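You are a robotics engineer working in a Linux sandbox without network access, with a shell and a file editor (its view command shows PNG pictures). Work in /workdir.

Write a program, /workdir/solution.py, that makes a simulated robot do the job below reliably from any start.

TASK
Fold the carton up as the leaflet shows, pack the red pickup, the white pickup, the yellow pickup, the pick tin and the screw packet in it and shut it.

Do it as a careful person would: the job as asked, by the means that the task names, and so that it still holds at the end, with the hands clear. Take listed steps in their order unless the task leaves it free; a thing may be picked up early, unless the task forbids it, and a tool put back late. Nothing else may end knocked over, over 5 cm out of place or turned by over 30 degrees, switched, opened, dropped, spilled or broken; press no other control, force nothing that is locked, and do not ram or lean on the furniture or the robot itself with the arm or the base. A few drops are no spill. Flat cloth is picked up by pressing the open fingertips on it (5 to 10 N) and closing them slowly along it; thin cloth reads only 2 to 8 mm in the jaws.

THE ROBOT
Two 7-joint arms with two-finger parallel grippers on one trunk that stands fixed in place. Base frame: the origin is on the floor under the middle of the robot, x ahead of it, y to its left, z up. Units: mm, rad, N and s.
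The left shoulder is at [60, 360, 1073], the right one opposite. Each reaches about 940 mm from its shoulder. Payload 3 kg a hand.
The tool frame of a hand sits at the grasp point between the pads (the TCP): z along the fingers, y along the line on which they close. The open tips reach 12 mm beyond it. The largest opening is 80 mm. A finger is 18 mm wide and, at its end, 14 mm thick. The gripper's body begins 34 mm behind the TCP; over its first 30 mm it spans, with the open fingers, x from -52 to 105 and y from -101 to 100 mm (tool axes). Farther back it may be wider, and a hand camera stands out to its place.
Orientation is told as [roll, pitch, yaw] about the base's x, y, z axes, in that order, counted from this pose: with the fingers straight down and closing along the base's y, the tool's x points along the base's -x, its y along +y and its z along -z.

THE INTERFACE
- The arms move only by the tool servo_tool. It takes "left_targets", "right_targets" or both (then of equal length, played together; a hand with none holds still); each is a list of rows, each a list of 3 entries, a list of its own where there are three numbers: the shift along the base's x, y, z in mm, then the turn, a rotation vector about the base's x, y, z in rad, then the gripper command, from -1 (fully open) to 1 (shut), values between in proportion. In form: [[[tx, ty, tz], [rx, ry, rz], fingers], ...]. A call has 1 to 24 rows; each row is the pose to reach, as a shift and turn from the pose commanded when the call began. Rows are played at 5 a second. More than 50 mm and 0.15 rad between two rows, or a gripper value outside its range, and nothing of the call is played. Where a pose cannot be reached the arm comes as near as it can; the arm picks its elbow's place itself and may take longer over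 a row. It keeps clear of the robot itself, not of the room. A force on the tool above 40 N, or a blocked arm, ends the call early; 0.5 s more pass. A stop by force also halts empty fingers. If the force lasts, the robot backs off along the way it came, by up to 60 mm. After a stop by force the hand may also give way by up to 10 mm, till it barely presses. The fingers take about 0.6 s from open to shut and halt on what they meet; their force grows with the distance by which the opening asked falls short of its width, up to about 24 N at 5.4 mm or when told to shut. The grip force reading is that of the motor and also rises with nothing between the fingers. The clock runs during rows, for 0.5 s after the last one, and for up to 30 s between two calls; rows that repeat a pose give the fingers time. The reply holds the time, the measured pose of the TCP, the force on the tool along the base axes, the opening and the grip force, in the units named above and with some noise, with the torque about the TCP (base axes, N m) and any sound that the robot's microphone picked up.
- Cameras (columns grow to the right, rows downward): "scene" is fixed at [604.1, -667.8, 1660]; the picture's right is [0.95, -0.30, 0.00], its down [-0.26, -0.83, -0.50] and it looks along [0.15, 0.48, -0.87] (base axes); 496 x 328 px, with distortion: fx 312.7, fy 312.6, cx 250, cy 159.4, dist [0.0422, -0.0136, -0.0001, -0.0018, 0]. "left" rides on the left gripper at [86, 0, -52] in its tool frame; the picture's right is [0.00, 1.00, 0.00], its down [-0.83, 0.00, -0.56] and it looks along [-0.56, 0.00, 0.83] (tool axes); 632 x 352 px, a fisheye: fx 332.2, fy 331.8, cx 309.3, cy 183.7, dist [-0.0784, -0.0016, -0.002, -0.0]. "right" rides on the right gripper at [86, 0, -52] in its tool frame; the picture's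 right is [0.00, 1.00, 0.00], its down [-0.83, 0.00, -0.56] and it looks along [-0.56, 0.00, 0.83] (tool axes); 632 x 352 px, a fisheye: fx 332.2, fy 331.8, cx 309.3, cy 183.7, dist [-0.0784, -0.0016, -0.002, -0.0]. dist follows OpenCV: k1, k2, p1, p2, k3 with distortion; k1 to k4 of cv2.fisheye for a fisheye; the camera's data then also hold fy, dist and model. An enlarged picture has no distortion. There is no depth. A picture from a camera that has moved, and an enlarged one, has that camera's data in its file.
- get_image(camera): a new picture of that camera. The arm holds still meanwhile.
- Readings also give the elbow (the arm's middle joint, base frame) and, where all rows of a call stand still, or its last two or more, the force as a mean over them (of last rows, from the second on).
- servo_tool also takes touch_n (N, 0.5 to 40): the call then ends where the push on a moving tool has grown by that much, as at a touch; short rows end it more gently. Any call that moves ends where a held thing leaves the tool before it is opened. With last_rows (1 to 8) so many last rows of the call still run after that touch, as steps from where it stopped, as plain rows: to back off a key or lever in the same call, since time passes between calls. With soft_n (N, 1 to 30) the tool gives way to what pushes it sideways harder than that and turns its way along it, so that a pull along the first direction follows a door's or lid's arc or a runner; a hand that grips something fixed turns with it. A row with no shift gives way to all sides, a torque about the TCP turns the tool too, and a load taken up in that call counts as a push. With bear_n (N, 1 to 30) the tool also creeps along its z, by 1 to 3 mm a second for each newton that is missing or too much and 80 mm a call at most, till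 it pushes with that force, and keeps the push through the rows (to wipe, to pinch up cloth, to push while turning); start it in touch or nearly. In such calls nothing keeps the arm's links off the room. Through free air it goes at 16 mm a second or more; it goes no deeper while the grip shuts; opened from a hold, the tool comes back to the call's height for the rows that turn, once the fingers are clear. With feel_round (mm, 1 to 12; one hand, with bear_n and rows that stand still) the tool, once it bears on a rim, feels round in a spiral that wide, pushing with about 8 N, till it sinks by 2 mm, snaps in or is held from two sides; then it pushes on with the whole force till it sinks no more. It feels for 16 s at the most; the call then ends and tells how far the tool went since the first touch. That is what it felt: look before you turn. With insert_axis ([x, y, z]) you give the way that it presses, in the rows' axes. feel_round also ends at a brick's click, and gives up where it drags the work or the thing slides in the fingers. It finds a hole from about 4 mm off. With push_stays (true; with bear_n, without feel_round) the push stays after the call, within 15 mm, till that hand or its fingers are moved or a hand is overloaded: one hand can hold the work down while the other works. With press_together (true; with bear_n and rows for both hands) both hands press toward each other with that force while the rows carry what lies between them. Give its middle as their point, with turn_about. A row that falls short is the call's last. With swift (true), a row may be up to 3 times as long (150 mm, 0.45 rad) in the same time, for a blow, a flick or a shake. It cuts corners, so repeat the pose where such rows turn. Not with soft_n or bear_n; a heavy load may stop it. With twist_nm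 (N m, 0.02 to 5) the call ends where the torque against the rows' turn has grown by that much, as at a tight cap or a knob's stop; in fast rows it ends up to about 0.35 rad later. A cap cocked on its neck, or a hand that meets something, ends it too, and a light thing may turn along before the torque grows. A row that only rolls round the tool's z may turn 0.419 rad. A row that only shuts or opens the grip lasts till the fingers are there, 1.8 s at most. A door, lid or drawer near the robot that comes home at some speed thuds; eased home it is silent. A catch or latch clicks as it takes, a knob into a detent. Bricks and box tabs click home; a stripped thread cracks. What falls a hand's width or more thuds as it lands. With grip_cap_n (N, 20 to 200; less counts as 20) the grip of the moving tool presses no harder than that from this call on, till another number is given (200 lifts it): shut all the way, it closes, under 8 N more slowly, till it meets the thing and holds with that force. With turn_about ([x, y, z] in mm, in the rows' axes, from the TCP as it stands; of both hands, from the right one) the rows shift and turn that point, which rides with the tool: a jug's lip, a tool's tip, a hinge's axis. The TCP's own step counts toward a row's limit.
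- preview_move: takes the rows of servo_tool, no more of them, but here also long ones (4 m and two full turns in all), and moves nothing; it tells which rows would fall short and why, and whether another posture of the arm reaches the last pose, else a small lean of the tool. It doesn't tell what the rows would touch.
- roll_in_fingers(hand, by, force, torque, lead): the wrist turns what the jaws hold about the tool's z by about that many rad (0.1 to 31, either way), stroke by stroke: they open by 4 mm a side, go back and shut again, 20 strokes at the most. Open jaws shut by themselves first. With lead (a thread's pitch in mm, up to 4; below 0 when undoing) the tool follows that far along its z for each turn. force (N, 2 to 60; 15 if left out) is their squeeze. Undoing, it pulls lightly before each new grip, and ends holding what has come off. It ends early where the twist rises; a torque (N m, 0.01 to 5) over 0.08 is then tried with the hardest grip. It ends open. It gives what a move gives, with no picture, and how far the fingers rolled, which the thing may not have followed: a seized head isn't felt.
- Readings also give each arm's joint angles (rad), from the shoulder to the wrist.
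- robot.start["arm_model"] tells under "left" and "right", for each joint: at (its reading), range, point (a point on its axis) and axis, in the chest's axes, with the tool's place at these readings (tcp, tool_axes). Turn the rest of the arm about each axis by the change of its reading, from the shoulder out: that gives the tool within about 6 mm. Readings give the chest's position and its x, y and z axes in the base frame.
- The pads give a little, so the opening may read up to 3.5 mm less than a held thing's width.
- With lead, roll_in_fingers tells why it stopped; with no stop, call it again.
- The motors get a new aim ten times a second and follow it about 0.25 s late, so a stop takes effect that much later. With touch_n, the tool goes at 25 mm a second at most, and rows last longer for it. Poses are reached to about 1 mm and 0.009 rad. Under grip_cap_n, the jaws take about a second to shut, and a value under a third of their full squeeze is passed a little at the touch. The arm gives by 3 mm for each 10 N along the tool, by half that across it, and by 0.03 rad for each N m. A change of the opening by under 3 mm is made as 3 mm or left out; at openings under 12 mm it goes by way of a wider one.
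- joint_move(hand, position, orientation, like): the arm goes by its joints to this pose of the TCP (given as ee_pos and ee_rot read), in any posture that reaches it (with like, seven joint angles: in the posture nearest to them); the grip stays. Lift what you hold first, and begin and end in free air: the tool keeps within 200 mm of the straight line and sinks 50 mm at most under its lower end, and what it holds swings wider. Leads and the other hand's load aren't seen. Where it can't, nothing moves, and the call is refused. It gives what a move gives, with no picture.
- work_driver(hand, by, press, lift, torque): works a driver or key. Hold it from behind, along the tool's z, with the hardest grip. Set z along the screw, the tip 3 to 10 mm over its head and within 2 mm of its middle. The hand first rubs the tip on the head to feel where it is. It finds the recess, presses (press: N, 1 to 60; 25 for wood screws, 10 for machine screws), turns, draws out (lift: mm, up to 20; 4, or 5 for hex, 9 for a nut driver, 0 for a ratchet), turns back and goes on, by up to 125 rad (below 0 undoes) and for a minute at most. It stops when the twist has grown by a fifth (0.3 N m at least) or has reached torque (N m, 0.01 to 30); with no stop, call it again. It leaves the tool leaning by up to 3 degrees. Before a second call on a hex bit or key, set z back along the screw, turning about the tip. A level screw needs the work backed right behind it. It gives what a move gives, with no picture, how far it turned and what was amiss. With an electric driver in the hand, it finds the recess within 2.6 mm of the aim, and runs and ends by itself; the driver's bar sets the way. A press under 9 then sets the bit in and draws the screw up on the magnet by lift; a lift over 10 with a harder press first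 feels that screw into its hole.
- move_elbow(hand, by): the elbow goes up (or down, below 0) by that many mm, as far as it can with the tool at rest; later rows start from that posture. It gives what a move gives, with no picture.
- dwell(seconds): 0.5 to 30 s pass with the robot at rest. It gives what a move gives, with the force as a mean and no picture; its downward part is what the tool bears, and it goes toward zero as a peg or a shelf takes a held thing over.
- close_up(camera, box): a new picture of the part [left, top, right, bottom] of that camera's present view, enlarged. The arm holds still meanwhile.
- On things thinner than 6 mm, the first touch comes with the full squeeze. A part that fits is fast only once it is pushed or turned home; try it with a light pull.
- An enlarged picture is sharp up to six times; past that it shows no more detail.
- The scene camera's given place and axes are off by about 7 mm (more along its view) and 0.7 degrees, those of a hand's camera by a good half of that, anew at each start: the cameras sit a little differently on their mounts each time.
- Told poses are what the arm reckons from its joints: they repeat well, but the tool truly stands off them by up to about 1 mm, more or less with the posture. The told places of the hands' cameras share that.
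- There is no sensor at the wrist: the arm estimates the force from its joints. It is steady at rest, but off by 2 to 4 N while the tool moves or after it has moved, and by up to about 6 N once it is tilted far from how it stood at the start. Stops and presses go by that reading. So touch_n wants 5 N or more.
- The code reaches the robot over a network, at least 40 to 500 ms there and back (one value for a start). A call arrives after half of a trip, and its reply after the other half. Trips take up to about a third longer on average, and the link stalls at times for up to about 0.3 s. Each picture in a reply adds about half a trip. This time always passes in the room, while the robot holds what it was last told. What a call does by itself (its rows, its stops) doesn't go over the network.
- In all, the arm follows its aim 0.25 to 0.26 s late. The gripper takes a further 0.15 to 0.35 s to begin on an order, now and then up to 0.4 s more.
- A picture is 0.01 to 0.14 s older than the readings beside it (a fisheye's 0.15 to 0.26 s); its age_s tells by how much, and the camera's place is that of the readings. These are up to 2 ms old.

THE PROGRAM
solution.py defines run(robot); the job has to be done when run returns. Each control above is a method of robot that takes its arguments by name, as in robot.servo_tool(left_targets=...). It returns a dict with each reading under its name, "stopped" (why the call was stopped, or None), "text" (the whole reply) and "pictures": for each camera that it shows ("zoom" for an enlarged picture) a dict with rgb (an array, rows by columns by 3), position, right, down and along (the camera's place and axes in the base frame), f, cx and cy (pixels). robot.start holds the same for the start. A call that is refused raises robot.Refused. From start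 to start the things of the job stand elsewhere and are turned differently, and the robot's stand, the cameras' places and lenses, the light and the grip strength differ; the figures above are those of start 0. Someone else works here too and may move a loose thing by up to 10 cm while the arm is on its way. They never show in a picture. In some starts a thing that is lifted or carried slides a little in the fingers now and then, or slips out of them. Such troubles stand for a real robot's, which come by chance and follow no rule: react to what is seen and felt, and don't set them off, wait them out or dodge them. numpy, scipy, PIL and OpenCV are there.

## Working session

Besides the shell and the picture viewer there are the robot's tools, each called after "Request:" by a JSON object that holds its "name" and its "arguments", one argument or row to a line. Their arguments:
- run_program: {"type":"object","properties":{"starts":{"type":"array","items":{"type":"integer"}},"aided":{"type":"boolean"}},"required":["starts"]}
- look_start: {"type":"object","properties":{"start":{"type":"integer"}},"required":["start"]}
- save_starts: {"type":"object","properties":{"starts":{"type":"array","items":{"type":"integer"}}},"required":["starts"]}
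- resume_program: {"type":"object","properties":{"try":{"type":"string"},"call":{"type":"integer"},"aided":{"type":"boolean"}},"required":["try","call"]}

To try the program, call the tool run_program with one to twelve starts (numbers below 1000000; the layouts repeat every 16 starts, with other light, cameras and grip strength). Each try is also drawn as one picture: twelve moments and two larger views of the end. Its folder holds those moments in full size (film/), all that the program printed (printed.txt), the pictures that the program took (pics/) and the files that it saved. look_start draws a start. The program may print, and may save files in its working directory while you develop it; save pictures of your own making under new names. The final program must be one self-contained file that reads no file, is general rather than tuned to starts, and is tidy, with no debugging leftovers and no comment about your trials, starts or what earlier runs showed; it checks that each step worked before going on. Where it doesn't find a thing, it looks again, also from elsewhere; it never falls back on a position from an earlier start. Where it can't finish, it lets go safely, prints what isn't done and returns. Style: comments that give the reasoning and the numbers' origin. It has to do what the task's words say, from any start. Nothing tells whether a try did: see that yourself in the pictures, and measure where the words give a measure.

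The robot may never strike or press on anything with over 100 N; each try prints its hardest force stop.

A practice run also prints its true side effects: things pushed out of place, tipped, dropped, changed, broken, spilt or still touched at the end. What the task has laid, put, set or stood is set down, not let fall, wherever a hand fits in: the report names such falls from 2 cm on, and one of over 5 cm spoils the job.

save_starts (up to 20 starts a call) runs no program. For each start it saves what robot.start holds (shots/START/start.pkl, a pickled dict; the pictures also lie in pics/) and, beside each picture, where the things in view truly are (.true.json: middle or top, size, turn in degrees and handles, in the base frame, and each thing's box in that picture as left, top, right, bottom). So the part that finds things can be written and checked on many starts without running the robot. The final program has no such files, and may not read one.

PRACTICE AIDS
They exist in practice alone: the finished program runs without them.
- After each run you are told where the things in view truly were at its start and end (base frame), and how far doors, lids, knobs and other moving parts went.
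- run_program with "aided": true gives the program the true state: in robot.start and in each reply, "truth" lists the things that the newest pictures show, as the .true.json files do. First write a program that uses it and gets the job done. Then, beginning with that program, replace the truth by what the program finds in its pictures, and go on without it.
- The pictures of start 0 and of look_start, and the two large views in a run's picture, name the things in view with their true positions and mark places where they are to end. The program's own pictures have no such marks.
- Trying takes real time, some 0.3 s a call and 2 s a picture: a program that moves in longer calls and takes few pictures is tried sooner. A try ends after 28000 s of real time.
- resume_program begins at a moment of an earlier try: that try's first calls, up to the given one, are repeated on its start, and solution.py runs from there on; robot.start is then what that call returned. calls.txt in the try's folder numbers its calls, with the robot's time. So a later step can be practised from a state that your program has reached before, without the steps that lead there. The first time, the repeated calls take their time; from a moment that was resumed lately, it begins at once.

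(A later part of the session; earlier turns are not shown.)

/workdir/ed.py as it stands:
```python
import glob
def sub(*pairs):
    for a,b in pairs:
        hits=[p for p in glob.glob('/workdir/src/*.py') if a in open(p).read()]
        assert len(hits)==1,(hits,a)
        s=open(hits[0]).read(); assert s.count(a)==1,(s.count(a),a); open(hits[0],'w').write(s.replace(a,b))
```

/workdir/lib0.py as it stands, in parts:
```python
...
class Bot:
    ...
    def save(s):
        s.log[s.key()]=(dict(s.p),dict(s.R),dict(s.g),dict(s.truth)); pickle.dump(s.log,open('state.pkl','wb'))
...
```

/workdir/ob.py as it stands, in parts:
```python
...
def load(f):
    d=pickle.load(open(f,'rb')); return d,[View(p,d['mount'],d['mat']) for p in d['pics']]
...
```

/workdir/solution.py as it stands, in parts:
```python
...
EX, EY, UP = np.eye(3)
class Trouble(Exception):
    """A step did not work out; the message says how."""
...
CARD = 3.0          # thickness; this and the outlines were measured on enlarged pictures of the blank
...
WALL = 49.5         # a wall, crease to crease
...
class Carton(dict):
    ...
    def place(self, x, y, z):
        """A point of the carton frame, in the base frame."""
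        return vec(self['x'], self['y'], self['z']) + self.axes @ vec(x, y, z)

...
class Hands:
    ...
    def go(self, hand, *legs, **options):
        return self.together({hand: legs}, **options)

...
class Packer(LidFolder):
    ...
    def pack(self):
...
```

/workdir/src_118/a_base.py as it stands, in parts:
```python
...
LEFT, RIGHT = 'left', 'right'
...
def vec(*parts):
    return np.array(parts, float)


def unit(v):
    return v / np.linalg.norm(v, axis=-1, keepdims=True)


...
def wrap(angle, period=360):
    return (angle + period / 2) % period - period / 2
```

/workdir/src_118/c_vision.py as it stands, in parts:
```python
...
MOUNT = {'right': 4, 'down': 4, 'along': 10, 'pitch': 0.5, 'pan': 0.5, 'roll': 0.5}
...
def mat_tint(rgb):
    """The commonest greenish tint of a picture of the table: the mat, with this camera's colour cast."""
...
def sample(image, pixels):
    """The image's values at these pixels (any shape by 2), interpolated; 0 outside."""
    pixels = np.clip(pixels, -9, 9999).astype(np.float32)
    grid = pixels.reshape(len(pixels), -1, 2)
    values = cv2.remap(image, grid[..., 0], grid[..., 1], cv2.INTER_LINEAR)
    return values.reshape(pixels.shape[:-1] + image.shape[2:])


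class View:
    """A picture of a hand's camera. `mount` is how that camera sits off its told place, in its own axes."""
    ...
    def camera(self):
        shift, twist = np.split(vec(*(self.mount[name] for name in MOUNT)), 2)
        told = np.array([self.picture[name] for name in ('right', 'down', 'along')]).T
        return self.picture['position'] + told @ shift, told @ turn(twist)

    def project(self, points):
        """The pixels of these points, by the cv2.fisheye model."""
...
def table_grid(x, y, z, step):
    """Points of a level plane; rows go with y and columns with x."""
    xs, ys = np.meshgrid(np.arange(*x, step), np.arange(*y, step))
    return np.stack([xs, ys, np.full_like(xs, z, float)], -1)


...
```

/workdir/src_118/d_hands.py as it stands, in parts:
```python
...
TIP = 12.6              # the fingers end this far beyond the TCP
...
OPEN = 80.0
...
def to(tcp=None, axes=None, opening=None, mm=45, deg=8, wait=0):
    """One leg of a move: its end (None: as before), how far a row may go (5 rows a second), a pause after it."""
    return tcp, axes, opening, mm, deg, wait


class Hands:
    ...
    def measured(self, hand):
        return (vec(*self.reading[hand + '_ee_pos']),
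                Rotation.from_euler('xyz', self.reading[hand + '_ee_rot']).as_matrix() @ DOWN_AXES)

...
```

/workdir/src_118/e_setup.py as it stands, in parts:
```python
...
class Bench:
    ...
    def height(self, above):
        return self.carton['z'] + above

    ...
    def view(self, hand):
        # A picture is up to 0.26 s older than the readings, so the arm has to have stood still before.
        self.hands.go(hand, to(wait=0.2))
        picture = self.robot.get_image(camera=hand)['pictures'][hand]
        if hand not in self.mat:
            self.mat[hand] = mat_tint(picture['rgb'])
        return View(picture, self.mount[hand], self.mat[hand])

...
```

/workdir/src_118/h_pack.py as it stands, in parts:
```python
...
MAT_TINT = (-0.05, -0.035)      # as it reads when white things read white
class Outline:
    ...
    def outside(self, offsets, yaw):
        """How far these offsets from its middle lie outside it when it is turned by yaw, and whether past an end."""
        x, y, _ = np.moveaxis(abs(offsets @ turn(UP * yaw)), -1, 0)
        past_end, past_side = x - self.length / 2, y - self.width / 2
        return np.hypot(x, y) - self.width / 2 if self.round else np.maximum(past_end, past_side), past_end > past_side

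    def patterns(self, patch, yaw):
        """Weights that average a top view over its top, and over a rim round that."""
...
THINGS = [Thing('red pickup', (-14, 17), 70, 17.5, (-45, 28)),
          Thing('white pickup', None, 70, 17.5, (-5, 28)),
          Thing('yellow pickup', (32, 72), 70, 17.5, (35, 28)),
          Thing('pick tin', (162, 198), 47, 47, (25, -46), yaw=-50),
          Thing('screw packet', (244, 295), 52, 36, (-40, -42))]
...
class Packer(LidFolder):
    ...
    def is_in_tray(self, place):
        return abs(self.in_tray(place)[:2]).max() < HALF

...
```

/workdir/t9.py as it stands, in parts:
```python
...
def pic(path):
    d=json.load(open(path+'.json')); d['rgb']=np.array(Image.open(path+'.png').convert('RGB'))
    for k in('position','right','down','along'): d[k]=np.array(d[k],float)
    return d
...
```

```bash
cd /workdir && python3 - <<'E'
from ed import sub
sub(("""def find_thing(view, thing, outlines, middle, reach):
""",'''def behind_fingers(view, hand_pose, points):
    """Which points the open fingers hide: the rays to them cross the fingers' plane there, with 8 mm to spare."""
    tcp, axes = hand_pose
    eye = (view.camera()[0] - tcp) @ axes
    rays = (points - tcp) @ axes - eye
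    crossing = eye + rays * eye[0] / np.maximum(-rays[..., :1], 1e-6)
    return (abs(crossing[..., 1]) > OPEN / 2 - 8) & (crossing[..., 2] < TIP + 8)


def find_thing(view, hand_pose, thing, outlines, middle, reach):
'''),
("""    seen = sample(view.valid, pixels) > 0.99
    if not seen.any():
""","""    seen = (sample(view.valid, pixels) > 0.99) & ~behind_fingers(view, hand_pose, grid)     # their sides are white
    if not seen.any():
"""),
("""        return find_thing(view, thing, [thing] + [thing.on_its_side] * (thing in self.slipped), middle, reach)

    def look_for(self, things):
""","""        outlines = [thing] + [thing.on_its_side] * (thing in self.slipped)
        return find_thing(view, self.hands.measured(LEFT), thing, outlines, middle, reach)

    def look_for(self, things, ruled_out=()):
"""),
("""                if found:
                    self.seen_at[thing] = found
            if all(""","""                if found and all(np.linalg.norm(found[0] - place) > 30 for place in ruled_out):
                    self.seen_at[thing] = found
            if all("""),
("""        for _ in range(4):
            if thing not in self.seen_at:
                self.look_for([thing])
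""","""        ruled_out = []      # where something only looked like it from afar
        for look in range(6):
            if thing not in self.seen_at:
                self.look_for([thing], ruled_out)
"""),
("""abs(wrap(found[1] - yaw, 180)) < 30:
                    return True
""","""abs(wrap(found[1] - yaw, 180)) < 30:
                    return True
            elif look:
                ruled_out.append(place)
"""),
("""                del self.seen_at[thing]
""","""                self.seen_at[thing] = vec(*self.parted_at()[:2], self.height(20)), -90      # to look there first
"""),
("""            if self.is_in_tray(self.hands.tcp[LEFT] if self.hands.lost_at is None else self.hands.lost_at):
""","""            if self.is_in_tray(self.parted_at()):
"""),
("""    def release(self):
""",'''    def parted_at(self):
        """Where the carried thing has left the fingers, or is about to."""
        return self.hands.tcp[LEFT] if self.hands.lost_at is None else self.hands.lost_at

    def release(self):
'''))
E
cat > t20.py <<'E'
from t9 import *
import t9
def pose(p):
    x=-0.83*p['down']-0.56*p['along']; z=-0.56*p['down']+0.83*p['along']; A=np.array([unit(x),p['right'],unit(z)]).T
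    return p['position']-A@vec(86,0,-52),A
if __name__=='__main__':
  rows=[]
  for P in sorted(glob.glob('runs/119_start*'))[:12]:
    L=sorted(glob.glob(P+'/pics/*_left.png')); mat=mat_tint(pic(L[1][:-4])['rgb']); M=dict.fromkeys(MOUNT,0.)
    f=next(f for f in L if int(f.split('/')[-1][:3])>350 and pic(f[:-4])['position'][2]>1030); p=pic(f[:-4]); v=View(p,M,mat)
    grid=table_grid((-281,281),(-281,281),0,1.5)+vec(740,130,760.6); px=v.project(grid); h=behind_fingers(v,pose(p),grid)
    im=sample(v.rgb,px); im[h]=im[h]*(1,.6,.6)+(50,0,0); rows.append(np.clip(im,0,255))
  Image.fromarray(np.uint8(np.vstack([np.hstack(rows[k:k+4]) for k in (0,4,8)]))).save('v/a.png')
E
python3 t20.py; python3 - <<'E'
import pickle,glob
for f in sorted(glob.glob('/workdir/runs/*/ckpt.pkl')):
    try: D=pickle.load(open(f,'rb'))
    except Exception as e: continue
    s=[(v[0]['stage'],v[-1]) for v in D.values() if v[0]['stage'] in('pack','pack2')]
    if s: print(f[14:-9],s,end='; ')
E
```

```text
077_start10 [('pack', 318)]; 078_start10 [('pack', 318)]; 081_start12 [('pack', 303)]; 081_start2 [('pack', 315)]; 081_start4 [('pack', 313)]; 081_start5 [('pack', 312)]; 084_start16 [('pack', 324)]; 084_start17 [('pack', 322)]; 084_start22 [('pack', 325)]; 084_start23 [('pack', 335)]; 084_start24 [('pack', 325)]; 084_start25 [('pack', 344)]; 084_start27 [('pack', 340)]; 084_start31 [('pack', 335)]; 087_start25 [('pack2', 348)]; 089_start25 [('pack2', 344)]; 090_start25 [('pack2', 344)]; 093_start25 [('pack', 344)]; 094_start25 [('pack', 344)]; 
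```

View /workdir/v/a.png

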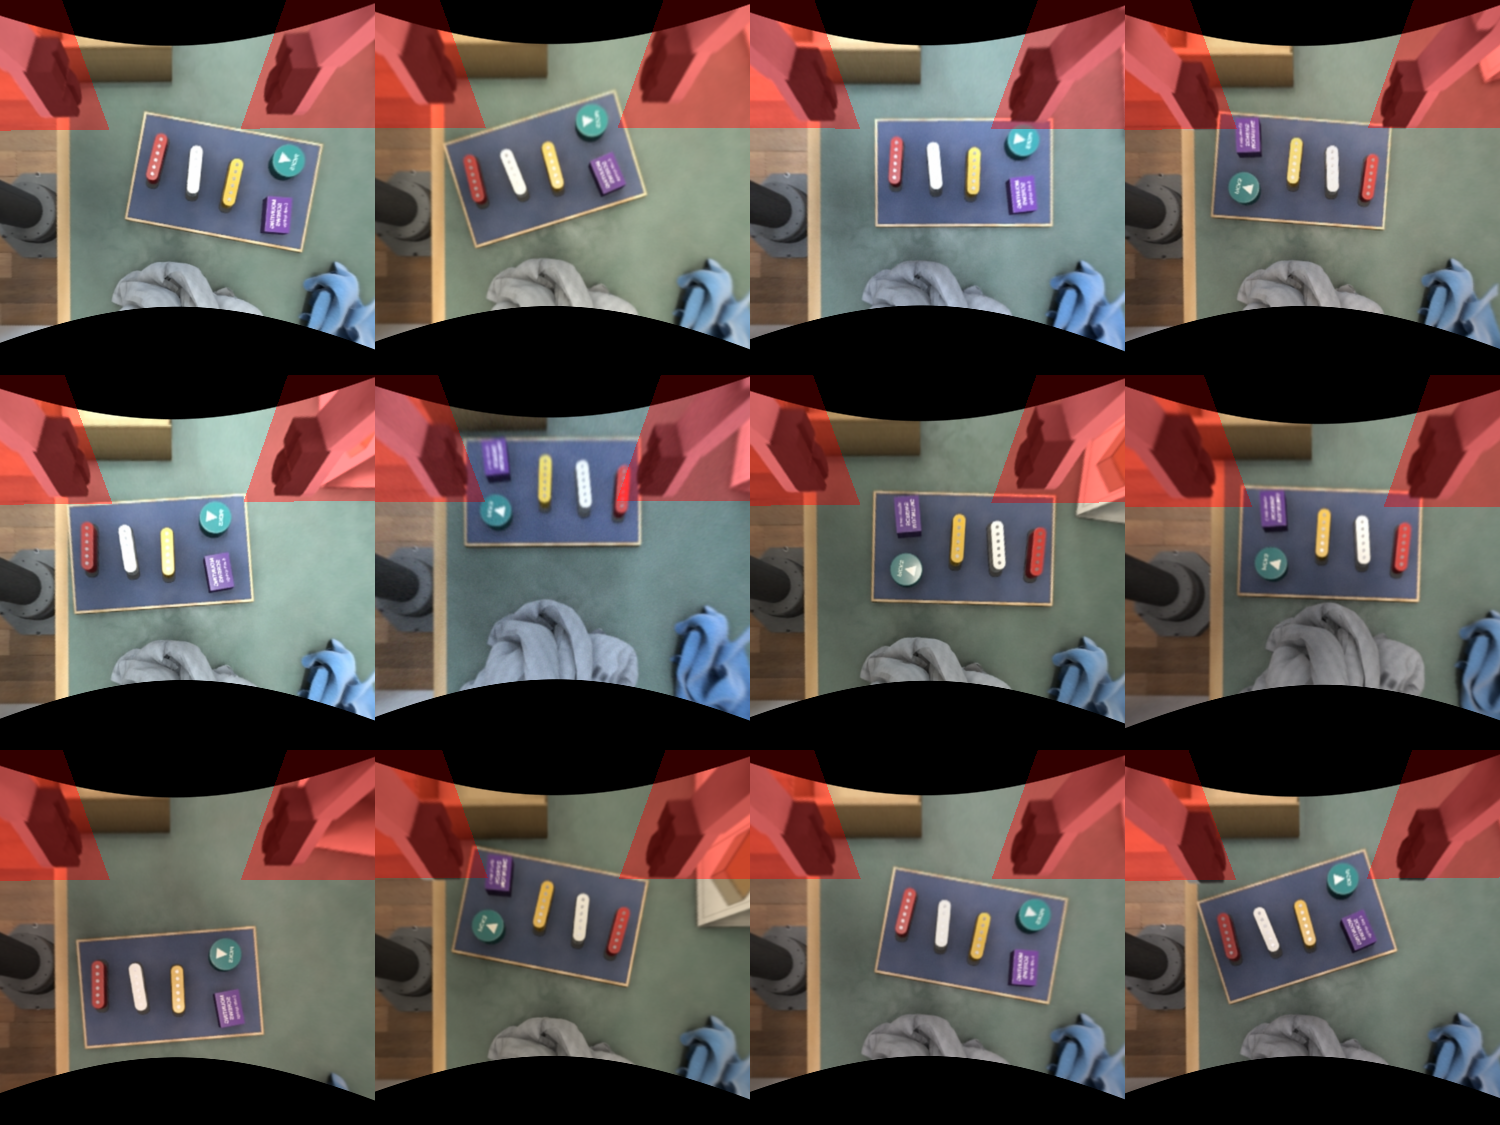

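```bash
cd /workdir && python3 - <<'E'
from ed import sub
sub(("""the rays to them cross the fingers' plane there, with 8 mm to spare.""","""the rays to them cross the fingers' plane where these stand."""),
("(abs(crossing[..., 1]) > OPEN / 2 - 8) & (crossing[..., 2] < TIP + 8)","(abs(crossing[..., 1]) > OPEN / 2) & (crossing[..., 2] < TIP)"))
E
cat > t21.py <<'E'
from t20 import *
from multiprocessing import Pool
cv2.setNumThreads(1)
BF=t9.behind_fingers
def job(P):
    L=sorted(glob.glob(P+'/pics/*_left.png')); mat=mat_tint(pic(L[1][:-4])['rgb']); M=dict.fromkeys(MOUNT,0.); out=[]; n=0
    for f in L:
        if int(f.split('/')[-1][:3])<350: continue
        p=pic(f[:-4]); tcp,A=pose(p)
        if abs(tcp[2]-970.6)>4 or abs(A[1,2]-0.26)>.03: continue
        v=View(p,M,mat); mid=vec(tcp[0],tcp[1]-40,760.6); n+=1
        for th in THINGS:
            r=[]
            for m in (lambda v,h,g:np.zeros(g.shape[:2],bool),BF):
                t9.behind_fingers=m; q=find_thing(v,(tcp,A),th,[th,th.on_its_side],mid,230); r.append(q and (*q[0][:2].round(),round(t9.LAST,2)))
            if (r[0] is None)!=(r[1] is None) or (r[0] and np.hypot(r[0][0]-r[1][0],r[0][1]-r[1][1])>5): out.append((f[5:].replace('/pics','')[:-9],th.name,*[x and [float(k) for k in x] for x in r]))
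    return n,out
if __name__=='__main__':
    with Pool(2) as p: R=p.map(job,sorted(glob.glob('runs/11[789]_start*')))
    print(sum(r[0] for r in R),'wide looks')
    for r in R:
        for o in r[1]: print(*o)
E
time python3 t21.py
```

```text
69 wide looks
117_start86/543 white pickup [498.0, -78.0, 0.61] None
118_start100/415 white pickup [770.0, 208.0, 0.6] [509.0, 483.0, 0.6]
118_start102/556 white pickup [526.0, -14.0, 0.63] None
119_start113/573 white pickup [955.0, 5.0, 0.67] [763.0, 275.0, 0.66]
119_start113/579 white pickup [956.0, 5.0, 0.67] [763.0, 275.0, 0.65]
119_start113/659 white pickup [957.0, 5.0, 0.66] [763.0, 278.0, 0.64]
119_start113/665 white pickup [955.0, 6.0, 0.66] [763.0, 278.0, 0.65]
119_start113/671 white pickup [957.0, 6.0, 0.66] [763.0, 278.0, 0.66]
real	3m18.380s
user	5m32.599s
sys	0m2.671s
```

```bash
cd /workdir && cat > t22.py <<'E'
from t20 import *
th=THINGS[1]; rows=[]
for P,n,mid in (('118_start100',415,None),('119_start113',573,None),('119_start113',653,vec(655,-105,760.6)),('117_start86',543,None)):
    P='runs/'+P+'/pics/'; L=sorted(glob.glob(P+'*_left.png')); mat=mat_tint(pic(L[1][:-4])['rgb']); M=dict.fromkeys(MOUNT,0.)
    p=pic(P+f'{n}_left'); tcp,A=pose(p); v=View(p,M,mat); mid=vec(tcp[0],tcp[1]-40,760.6) if mid is None else mid
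    grid=table_grid((-281,281),(-281,281),0,1.5)+mid; px=v.project(grid); seen=(sample(v.valid,px)>.99)&~behind_fingers(v,(tcp,A),grid)
    tint=np.clip(sample(v.tint,px)+MAT_TINT,-.9,.9); bal=np.insert((1+tint)/(1-tint),1,1,-1)*(sample(v.rgb[...,1],px)*seen)[...,None]
    h,s,_=cv2.split(cv2.cvtColor(np.float32(bal),cv2.COLOR_RGB2HSV)); m=np.minimum(bal.min(2),255)
    u=np.median(m[seen]); u2=np.minimum(u,cv2.medianBlur(np.uint8(np.where(seen,m,u)),51))
    pale=(s<.22)&(m>1.3*u2)&(tint[...,0]>MAT_TINT[0]+.02); print(P,n,mat,u)
    rows.append(np.hstack([np.clip(bal,0,255),np.dstack([pale*255]*3)]))
Image.fromarray(np.uint8(np.vstack([np.hstack(rows[:2]),np.hstack(rows[2:])]))).save('v/a.png')
E
python3 t22.py
```

```text
runs/118_start100/pics/ 415 [-0.00819177 -0.09236366] 86.48856353759766
runs/119_start113/pics/ 573 [-0.05150289 -0.05213995] 77.54490748356218
runs/119_start113/pics/ 653 [-0.05150289 -0.05213995] 78.01670132926327
runs/117_start86/pics/ 543 [-0.08332219 -0.01815243] 120.46458660805038
```

View /workdir/v/a.png

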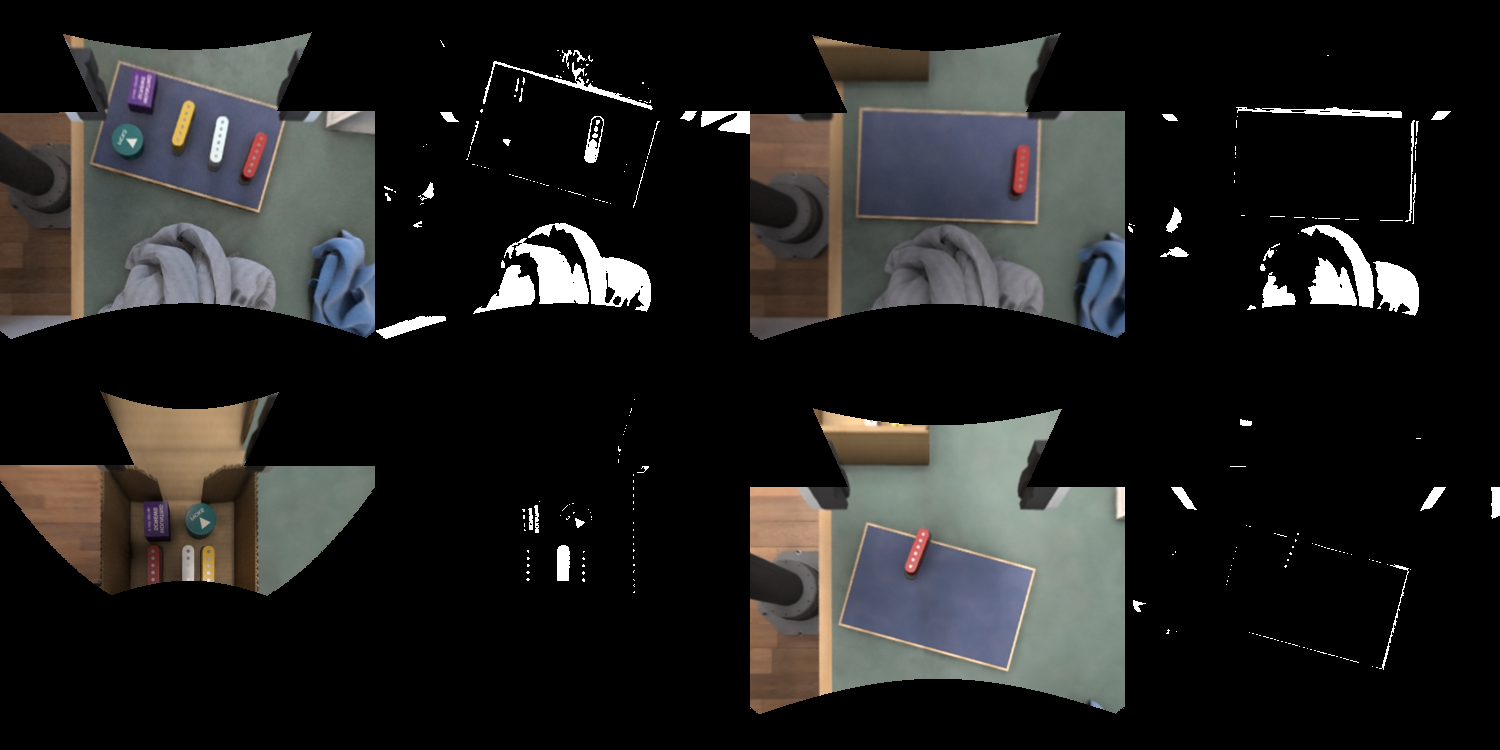

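```bash
cd /workdir && cat > t23.py <<'E'
from t20 import *
from multiprocessing import Pool
cv2.setNumThreads(1)
th=THINGS[1]
patch=table_grid((-51,52),(-51,52),0,1.5)
PAT=[(yaw,(lambda t,r:t-1.5*r)(*o.patterns(patch,yaw))) for o in (th,th.on_its_side) for yaw in range(-180,0,6)]
def best(mask,grid):
    b=(-1,)
    if mask.sum()<100: return (0,0,0,0)
    for yaw,k in PAT:
        sc=cv2.GaussianBlur(cv2.matchTemplate(np.float32(mask),k,cv2.TM_CCORR),(0,0),1); _,s,_,(c,r)=cv2.minMaxLoc(sc)
        if s>b[0]: b=(s,*grid[r+len(patch)//2,c+len(patch)//2][:2],yaw)
    return b
def job(P):
    L=sorted(glob.glob(P+'/pics/*_left.png')); mat=mat_tint(pic(L[1][:-4])['rgb']); M=dict.fromkeys(MOUNT,0.); out=[]
    for f in L:
        if int(f.split('/')[-1][:3])<350: continue
        p=pic(f[:-4]); tcp,A=pose(p)
        wide=abs(tcp[2]-970.6)<4 and abs(A[1,2]-0.26)<.03; close=abs(tcp[2]-840.6)<4
        if not(wide or close): continue
        v=View(p,M,mat); mid=vec(tcp[0],tcp[1]-40*wide,760.6); R=281 if wide else 141
        grid=table_grid((-R,R),(-R,R),0,1.5)+mid; px=v.project(grid); seen=(sample(v.valid,px)>.99)&~behind_fingers(v,(tcp,A),grid)
        tint=np.clip(sample(v.tint,px)+MAT_TINT,-.9,.9); bal=np.insert((1+tint)/(1-tint),1,1,-1)*(sample(v.rgb[...,1],px)*seen)[...,None]
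        h,s,_=cv2.split(cv2.cvtColor(np.float32(bal),cv2.COLOR_RGB2HSV)); m=np.minimum(bal.min(2),255)
        u=np.median(m[seen]); u2=np.minimum(u,cv2.medianBlur(np.uint8(np.where(seen,m,u)),51)); g=sample(v.rgb[...,1],px)*seen
        notmat=tint[...,0]>MAT_TINT[0]+.02
        V=[(s<.22)&(m>1.3*u2)&notmat]+[(s<.22)&(m>k*u2)&(notmat|(g>225)) for k in (1.3,1.5,1.7,1.9)]
        r=[best(x,grid) for x in V[:2]]
        if max(r[0][0],r[1][0])<.5: continue
        r+=[best(x,grid) for x in V[2:]]
        top=th.outside(grid-vec(*r[1][1:3],760.6),r[1][3])[0]<-2
        out.append(dict(f=f[:-4],wide=wide,off=np.hypot(*(r[1][1:3]-tcp[:2])),r=r,ratio=np.median(m[top])/np.median(u2[top]),g=np.median(g[top]),u=u))
    return out
if __name__=='__main__':
    with Pool(2) as p: R=sum(p.map(job,sorted(glob.glob('runs/11[789]_start*')+glob.glob('runs/108_start*'))),[])
    pickle.dump(R,open('/tmp/R23.pkl','wb')); print(len(R))
E
time python3 t23.py; python3 - <<'E'
import pickle,numpy as np
R=pickle.load(open('/tmp/R23.pkl','rb'))
for name,S in (('wide',[r for r in R if r['wide']]),('close, centred',[r for r in R if not r['wide'] and r['off']<25])):
    print(name,len(S),'ratio',np.percentile([r['ratio'] for r in S],[0,5,25,50,100]).round(2))
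    for r in S:
        if min(x[0] for x in r['r'][:4])<.72: print('  ',r['f'][5:].replace('/pics','')[:-5],[round(x[0],2) for x in r['r']],np.round(r['r'][1][1:3]),'ratio %.2f g %.0f u %.0f'%(r['ratio'],r['g'],r['u']))
E
```

```text
579
wide 78 ratio [1.33 1.4  2.57 2.76 3.52]
   117_start91/497 [0.65, 0.65, 0.78, 0.54, 0.17] [686. 286.] ratio 1.57 g 135 u 85
   118_start100/406 [0.46, 0.93, 0.92, 0.91, 0.9] [769. 208.] ratio 3.12 g 250 u 92
   118_start100/412 [0.5, 0.5, 0.31, 0.31, 0.3] [489.   3.] ratio 1.33 g 71 u 83
   118_start100/415 [0.6, 0.94, 0.93, 0.91, 0.9] [770. 208.] ratio 2.95 g 245 u 86
   119_start113/573 [0.66, 0.66, 0.76, 0.43, 0] [763. 275.] ratio 1.41 g 109 u 78
   119_start113/579 [0.65, 0.65, 0.77, 0.41, 0] [763. 275.] ratio 1.41 g 122 u 87
   119_start113/585 [0.67, 0.67, 0.74, 0.4, 0] [762. 278.] ratio 1.40 g 126 u 90
   119_start113/591 [0.67, 0.67, 0.75, 0.41, 0] [763. 275.] ratio 1.41 g 122 u 87
   119_start113/659 [0.64, 0.64, 0.76, 0.31, 0] [763. 278.] ratio 1.39 g 115 u 83
   119_start113/665 [0.65, 0.65, 0.75, 0.33, 0] [763. 278.] ratio 1.39 g 120 u 86
   119_start113/671 [0.66, 0.66, 0.74, 0.35, 0] [763. 278.] ratio 1.39 g 113 u 81
   119_start113/677 [0.67, 0.67, 0.74, 0.39, 0] [763. 276.] ratio 1.40 g 108 u 77
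close, centred 169 ratio [1.59 1.67 2.02 2.21 2.94]
   108_start75/419 [0.81, 0.81, 0.79, 0.69, 0.4] [627. -97.] ratio 1.83 g 131 u 68
   108_start82/452 [0.87, 0.87, 0.81, 0.7, 0.54] [668. 208.] ratio 2.06 g 147 u 92
   108_start82/472 [0.81, 0.81, 0.73, 0.61, 0.47] [624. -94.] ratio 1.94 g 166 u 81
   108_start82/542 [0.81, 0.81, 0.79, 0.7, 0.6] [621. -94.] ratio 2.34 g 152 u 73
   108_start83/438 [0.74, 0.74, 0.66, 0.54, 0.4] [ 624. -100.] ratio 1.83 g 129 u 66
   117_start80/540 [0.72, 0.72, 0.63, 0.54, 0.43] [626. -93.] ratio 1.89 g 130 u 70
   117_start80/607 [0.76, 0.76, 0.66, 0.59, 0.48] [626. -93.] ratio 2.03 g 124 u 66
   117_start85/474 [0.86, 0.86, 0.72, 0.63, 0.45] [622. -98.] ratio 1.89 g 143 u 72
   117_start85/547 [0.82, 0.82, 0.76, 0.67, 0.51] [622. -98.] ratio 1.91 g 157 u 79
   117_start89/507 [0.85, 0.85, 0.81, 0.7, 0.57] [ 623. -100.] ratio 2.10 g 139 u 67
   117_start90/437 [0.76, 0.76, 0.72, 0.65, 0.44] [ 626. -101.] ratio 1.87 g 119 u 61
   117_start92/413 [0.88, 0.88, 0.82, 0.66, 0.45] [737. 101.] ratio 1.85 g 143 u 92
   117_start92/429 [0.84, 0.84, 0.67, 0.52, 0.29] [672. 137.] ratio 1.68 g 156 u 115
   117_start92/435 [0.83, 0.83, 0.67, 0.54, 0.31] [672. 136.] ratio 1.68 g 132 u 97
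   117_start92/441 [0.82, 0.82, 0.68, 0.52, 0.27] [673. 137.] ratio 1.69 g 141 u 103
   117_start92/451 [0.83, 0.83, 0.69, 0.53, 0.29] [672. 136.] ratio 1.64 g 140 u 104
   117_start92/457 [0.79, 0.79, 0.65, 0.46, 0.25] [672. 137.] ratio 1.62 g 122 u 95
   117_start92/464 [0.83, 0.83, 0.68, 0.54, 0.29] [672. 137.] ratio 1.72 g 137 u 100
   117_start92/470 [0.83, 0.83, 0.69, 0.54, 0.31] [672. 136.] ratio 1.68 g 128 u 94
   117_start92/480 [0.83, 0.83, 0.7, 0.53, 0.28] [672. 137.] ratio 1.67 g 139 u 104
   117_start92/486 [0.82, 0.82, 0.69, 0.52, 0.27] [672. 135.] ratio 1.67 g 142 u 104
   117_start92/492 [0.83, 0.83, 0.69, 0.55, 0.3] [672. 136.] ratio 1.69 g 134 u 98
   117_start92/494 [0.83, 0.83, 0.69, 0.55, 0.3] [672. 136.] ratio 1.68 g 132 u 97
   117_start92/514 [0.86, 0.86, 0.8, 0.66, 0.46] [626. -96.] ratio 1.90 g 151 u 76
   118_start101/461 [0.79, 0.79, 0.75, 0.7, 0.54] [627. -97.] ratio 2.20 g 154 u 79
   118_start103/478 [0.9, 0.9, 0.82, 0.58, 0.38] [760. 130.] ratio 1.67 g 125 u 92
   118_start103/497 [0.83, 0.83, 0.74, 0.62, 0.49] [622. -97.] ratio 2.00 g 137 u 71
   118_start103/567 [0.83, 0.83, 0.79, 0.7, 0.62] [623. -98.] ratio 2.12 g 139 u 68
   118_start94/445 [0.8, 0.8, 0.68, 0.49, 0.28] [625. -95.] ratio 1.70 g 181 u 100
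   118_start94/535 [0.82, 0.82, 0.8, 0.7, 0.53] [622. -95.] ratio 2.07 g 167 u 90
   118_start96/524 [0.8, 0.8, 0.72, 0.61, 0.46] [623. -91.] ratio 2.02 g 146 u 78
   118_start96/589 [0.81, 0.81, 0.77, 0.67, 0.54] [622. -90.] ratio 2.09 g 161 u 88
   118_start98/531 [0.78, 0.78, 0.66, 0.48, 0.43] [657. 160.] ratio 2.13 g 161 u 108
   118_start98/533 [0.78, 0.78, 0.65, 0.48, 0.43] [657. 160.] ratio 2.15 g 165 u 111
   118_start98/552 [0.77, 0.77, 0.7, 0.59, 0.46] [624. -95.] ratio 1.93 g 165 u 82
   118_start98/622 [0.78, 0.78, 0.74, 0.68, 0.61] [624. -96.] ratio 2.31 g 142 u 73
   118_start99/451 [0.84, 0.84, 0.77, 0.69, 0.54] [625. -97.] ratio 1.95 g 169 u 83
   119_start107/422 [0.85, 0.85, 0.78, 0.63, 0.36] [ 625. -107.] ratio 1.82 g 168 u 88
   119_start108/411 [0.86, 0.86, 0.78, 0.54, 0.33] [734.  97.] ratio 1.67 g 150 u 101
   119_start108/431 [0.73, 0.73, 0.57, 0.37, 0.24] [ 623. -100.] ratio 1.59 g 167 u 98
   119_start110/405 [0.75, 0.75, 0.62, 0.38, 0.23] [625. -98.] ratio 1.64 g 179 u 103
   119_start110/529 [0.83, 0.83, 0.81, 0.71, 0.62] [626. -97.] ratio 2.19 g 175 u 86
   119_start114/477 [0.82, 0.82, 0.79, 0.69, 0.51] [ 623. -101.] ratio 1.92 g 140 u 70
   119_start122/449 [0.82, 0.82, 0.76, 0.61, 0.33] [624. -97.] ratio 1.81 g 150 u 78
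   119_start123/427 [0.72, 0.72, 0.56, 0.36, 0.24] [630. -95.] ratio 1.62 g 131 u 77
   119_start123/537 [0.8, 0.8, 0.78, 0.71, 0.59] [627. -95.] ratio 2.14 g 123 u 67
real	1m0.209s
user	1m55.742s
sys	0m2.048s
```

```bash
cd /workdir && python3 - <<'E'
from ed import sub
sub(("""        # In the hand's shadow, white is bright only against the 75 mm round it. The mat is pale too, but greener.
        usual = np.minimum(usual, cv2.medianBlur(np.uint8(np.where(seen, grey, usual)), 51))
        pale = (saturation < 0.22) & (grey > 1.3 * usual) & (tint[..., 0] > MAT_TINT[0] + 0.02)
""","""        # White is about 2.5 times as bright as the 75 mm round it, grey cloth 1.5 times; a close hand shades it to 1.6.
        usual = np.minimum(usual, cv2.medianBlur(np.uint8(np.where(seen, grey, usual)), 51))
        bright = grey > usual * (1.8 if view.camera()[0][2] - middle[2] > 200 else 1.3)
        # The mat is pale too, but greener. Where the picture is overexposed, its tint tells nothing.
        pale = (saturation < 0.22) & (bright & (tint[..., 0] > MAT_TINT[0] + 0.02) | (balanced[..., 1] > 225))
"""))
E
cat > t24.py <<'E'
from t20 import *
from multiprocessing import Pool
cv2.setNumThreads(1)
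OLD={}; exec(''.join(open(f).read() for f in sorted(glob.glob('src_118/[a-i]_*.py'))),OLD)
def job(P):
    L=sorted(glob.glob(P+'/pics/*_left.png')); mat=mat_tint(pic(L[1][:-4])['rgb']); M=dict.fromkeys(MOUNT,0.); out=[]; th=THINGS[1]
    for f in L:
        if int(f.split('/')[-1][:3])<350: continue
        p=pic(f[:-4]); tcp,A=pose(p)
        wide=abs(tcp[2]-970.6)<4 and abs(A[1,2]-0.26)<.03; close=abs(tcp[2]-840.6)<4
        if not(wide or close): continue
        v=View(p,M,mat); mid=vec(tcp[0],tcp[1]-40*wide,760.6); R=230 if wide else 90
        a=OLD['find_thing'](v,th,[th],mid,R); sa=OLD['LAST']; b=find_thing(v,(tcp,A),th,[th],mid,R); sb=t9.LAST
        out.append((f[5:].replace('/pics','')[:-9],wide,a and a[0][:2],sa,b and b[0][:2],sb,tcp[:2]))
    return out
if __name__=='__main__':
    with Pool(2) as p: R=sum(p.map(job,sorted(glob.glob('runs/11[789]_start*')+glob.glob('runs/108_start*'))),[])
    print(len(R))
    for w in (1,0):
        S=[r for r in R if r[1]==w and r[4] is not None and (w or np.hypot(*(r[4]-r[6]))<25)]; print('wide' if w else 'close',len(S),np.percentile([r[5] for r in S],[0,5,25,50]).round(2))
    for n,w,a,sa,b,sb,t in R:
        if (a is None)!=(b is None) or (a is not None and np.hypot(*(a-b))>3) or (w and b is not None and sb<.8): print(n,'wide' if w else 'close',a if a is None else a.round(),round(sa,2),'->',b if b is None else b.round(),round(sb,2),'tcp',t.round())
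E
time python3 t24.py
```

```text
922
wide 68 [0.89 0.89 0.91 0.92]
close 169 [0.72 0.78 0.84 0.87]
108_start64/616 close [ 622. -104.] 0.63 -> [ 622. -113.] 0.63 tcp [ 586. -168.]
108_start64/628 close [ 621. -112.] 0.62 -> [ 621. -107.] 0.62 tcp [ 649. -169.]
108_start72/546 close [ 623. -108.] 0.69 -> [ 623. -113.] 0.69 tcp [ 587. -168.]
117_start81/559 close [ 650. -104.] 0.6 -> [ 650. -111.] 0.6 tcp [ 614. -173.]
117_start85/553 close [ 621. -108.] 0.64 -> [ 621. -114.] 0.64 tcp [ 650. -168.]
117_start86/543 wide [498. -78.] 0.61 -> None 0.6 tcp [722. 170.]
117_start87/543 close [718. 259.] 0.61 -> None 0.6 tcp [630. 174.]
117_start91/497 wide [687. 286.] 0.63 -> None 0.6 tcp [724. 169.]
118_start100/406 wide None 0.6 -> [769. 208.] 0.9 tcp [722. 171.]
118_start102/556 wide [526. -14.] 0.63 -> None 0.6 tcp [720. 170.]
118_start102/587 close [ 631. -113.] 0.65 -> [ 631. -107.] 0.65 tcp [ 587. -170.]
119_start109/546 close [ 622. -118.] 0.64 -> [ 622. -111.] 0.64 tcp [ 590. -172.]
119_start113/573 wide [955.   5.] 0.67 -> None 0.6 tcp [750. 174.]
119_start113/579 wide [956.   5.] 0.67 -> None 0.6 tcp [750. 175.]
119_start113/585 wide [763. 278.] 0.68 -> None 0.6 tcp [750. 174.]
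119_start113/591 wide [763. 277.] 0.67 -> None 0.6 tcp [750. 175.]
119_start113/659 wide [957.   5.] 0.66 -> None 0.6 tcp [750. 174.]
119_start113/665 wide [955.   6.] 0.66 -> None 0.6 tcp [750. 174.]
119_start113/671 wide [957.   6.] 0.66 -> None 0.6 tcp [750. 174.]
119_start113/677 wide [763. 278.] 0.67 -> None 0.6 tcp [750. 174.]
real	1m3.874s
user	2m2.640s
sys	0m2.017s
```

```bash
cd /workdir && cp src/x_try.py x_try_old.py && cat > src/x_try.py <<'E'


class Try(Closer):
    def pack2(self):
        self.dropped = set(); self.rng = np.random.default_rng(int(self.hands.reading['clock'] * 10)); self.pack()

    def lower_into_tray(self, thing, axes):
        first = thing.name not in self.dropped; self.dropped.add(thing.name)
        if not first or self.rng.random() > 0.6: return super().lower_into_tray(thing, axes)
        H = self.hands; up = H.tcp[LEFT] + UP * 26; high = WALL + CARD + 24 + self.GRIP_AT + TIP
        a, b = self.carton.place(0, 150, high), self.carton.place(*thing.slot, high)
        H.go(LEFT, to(up, mm=8), to(vec(*a[:2], up[2]), axes, mm=25), to(a, mm=25))
        t = self.rng.uniform(0.55, 1.05)
        H.go(LEFT, to(a + (b - a) * t, mm=25), to(opening=thing.width + 10, wait=0.8)); print('  DROP', thing.name, round(t, 2))
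        raise Trouble('test drop')
E
./mk Try "survey lay_blank calibrate_left fold_sides fold_ears stand_sides fold_front fold_back start_wings fold_wings fold_flap pack2 shut end" && python3 -c "import ast;ast.parse(open('solution.py').read())"; cat pr.sh
```

```text
#!/bin/bash
# pr.sh [from-pattern] [width] : logs of the newest run(s)
n=$(ls -d /workdir/runs/* | tail -1 | xargs basename | cut -c1-3); n=${R:-$n}
for d in /workdir/runs/${n}_start${S:-*}; do echo "## $(basename $d)"; grep -v '^[.-]*$' $d/printed.txt | sed -n "/${1:-.}/,\$p" | cut -c1-${2:-150}; done
```

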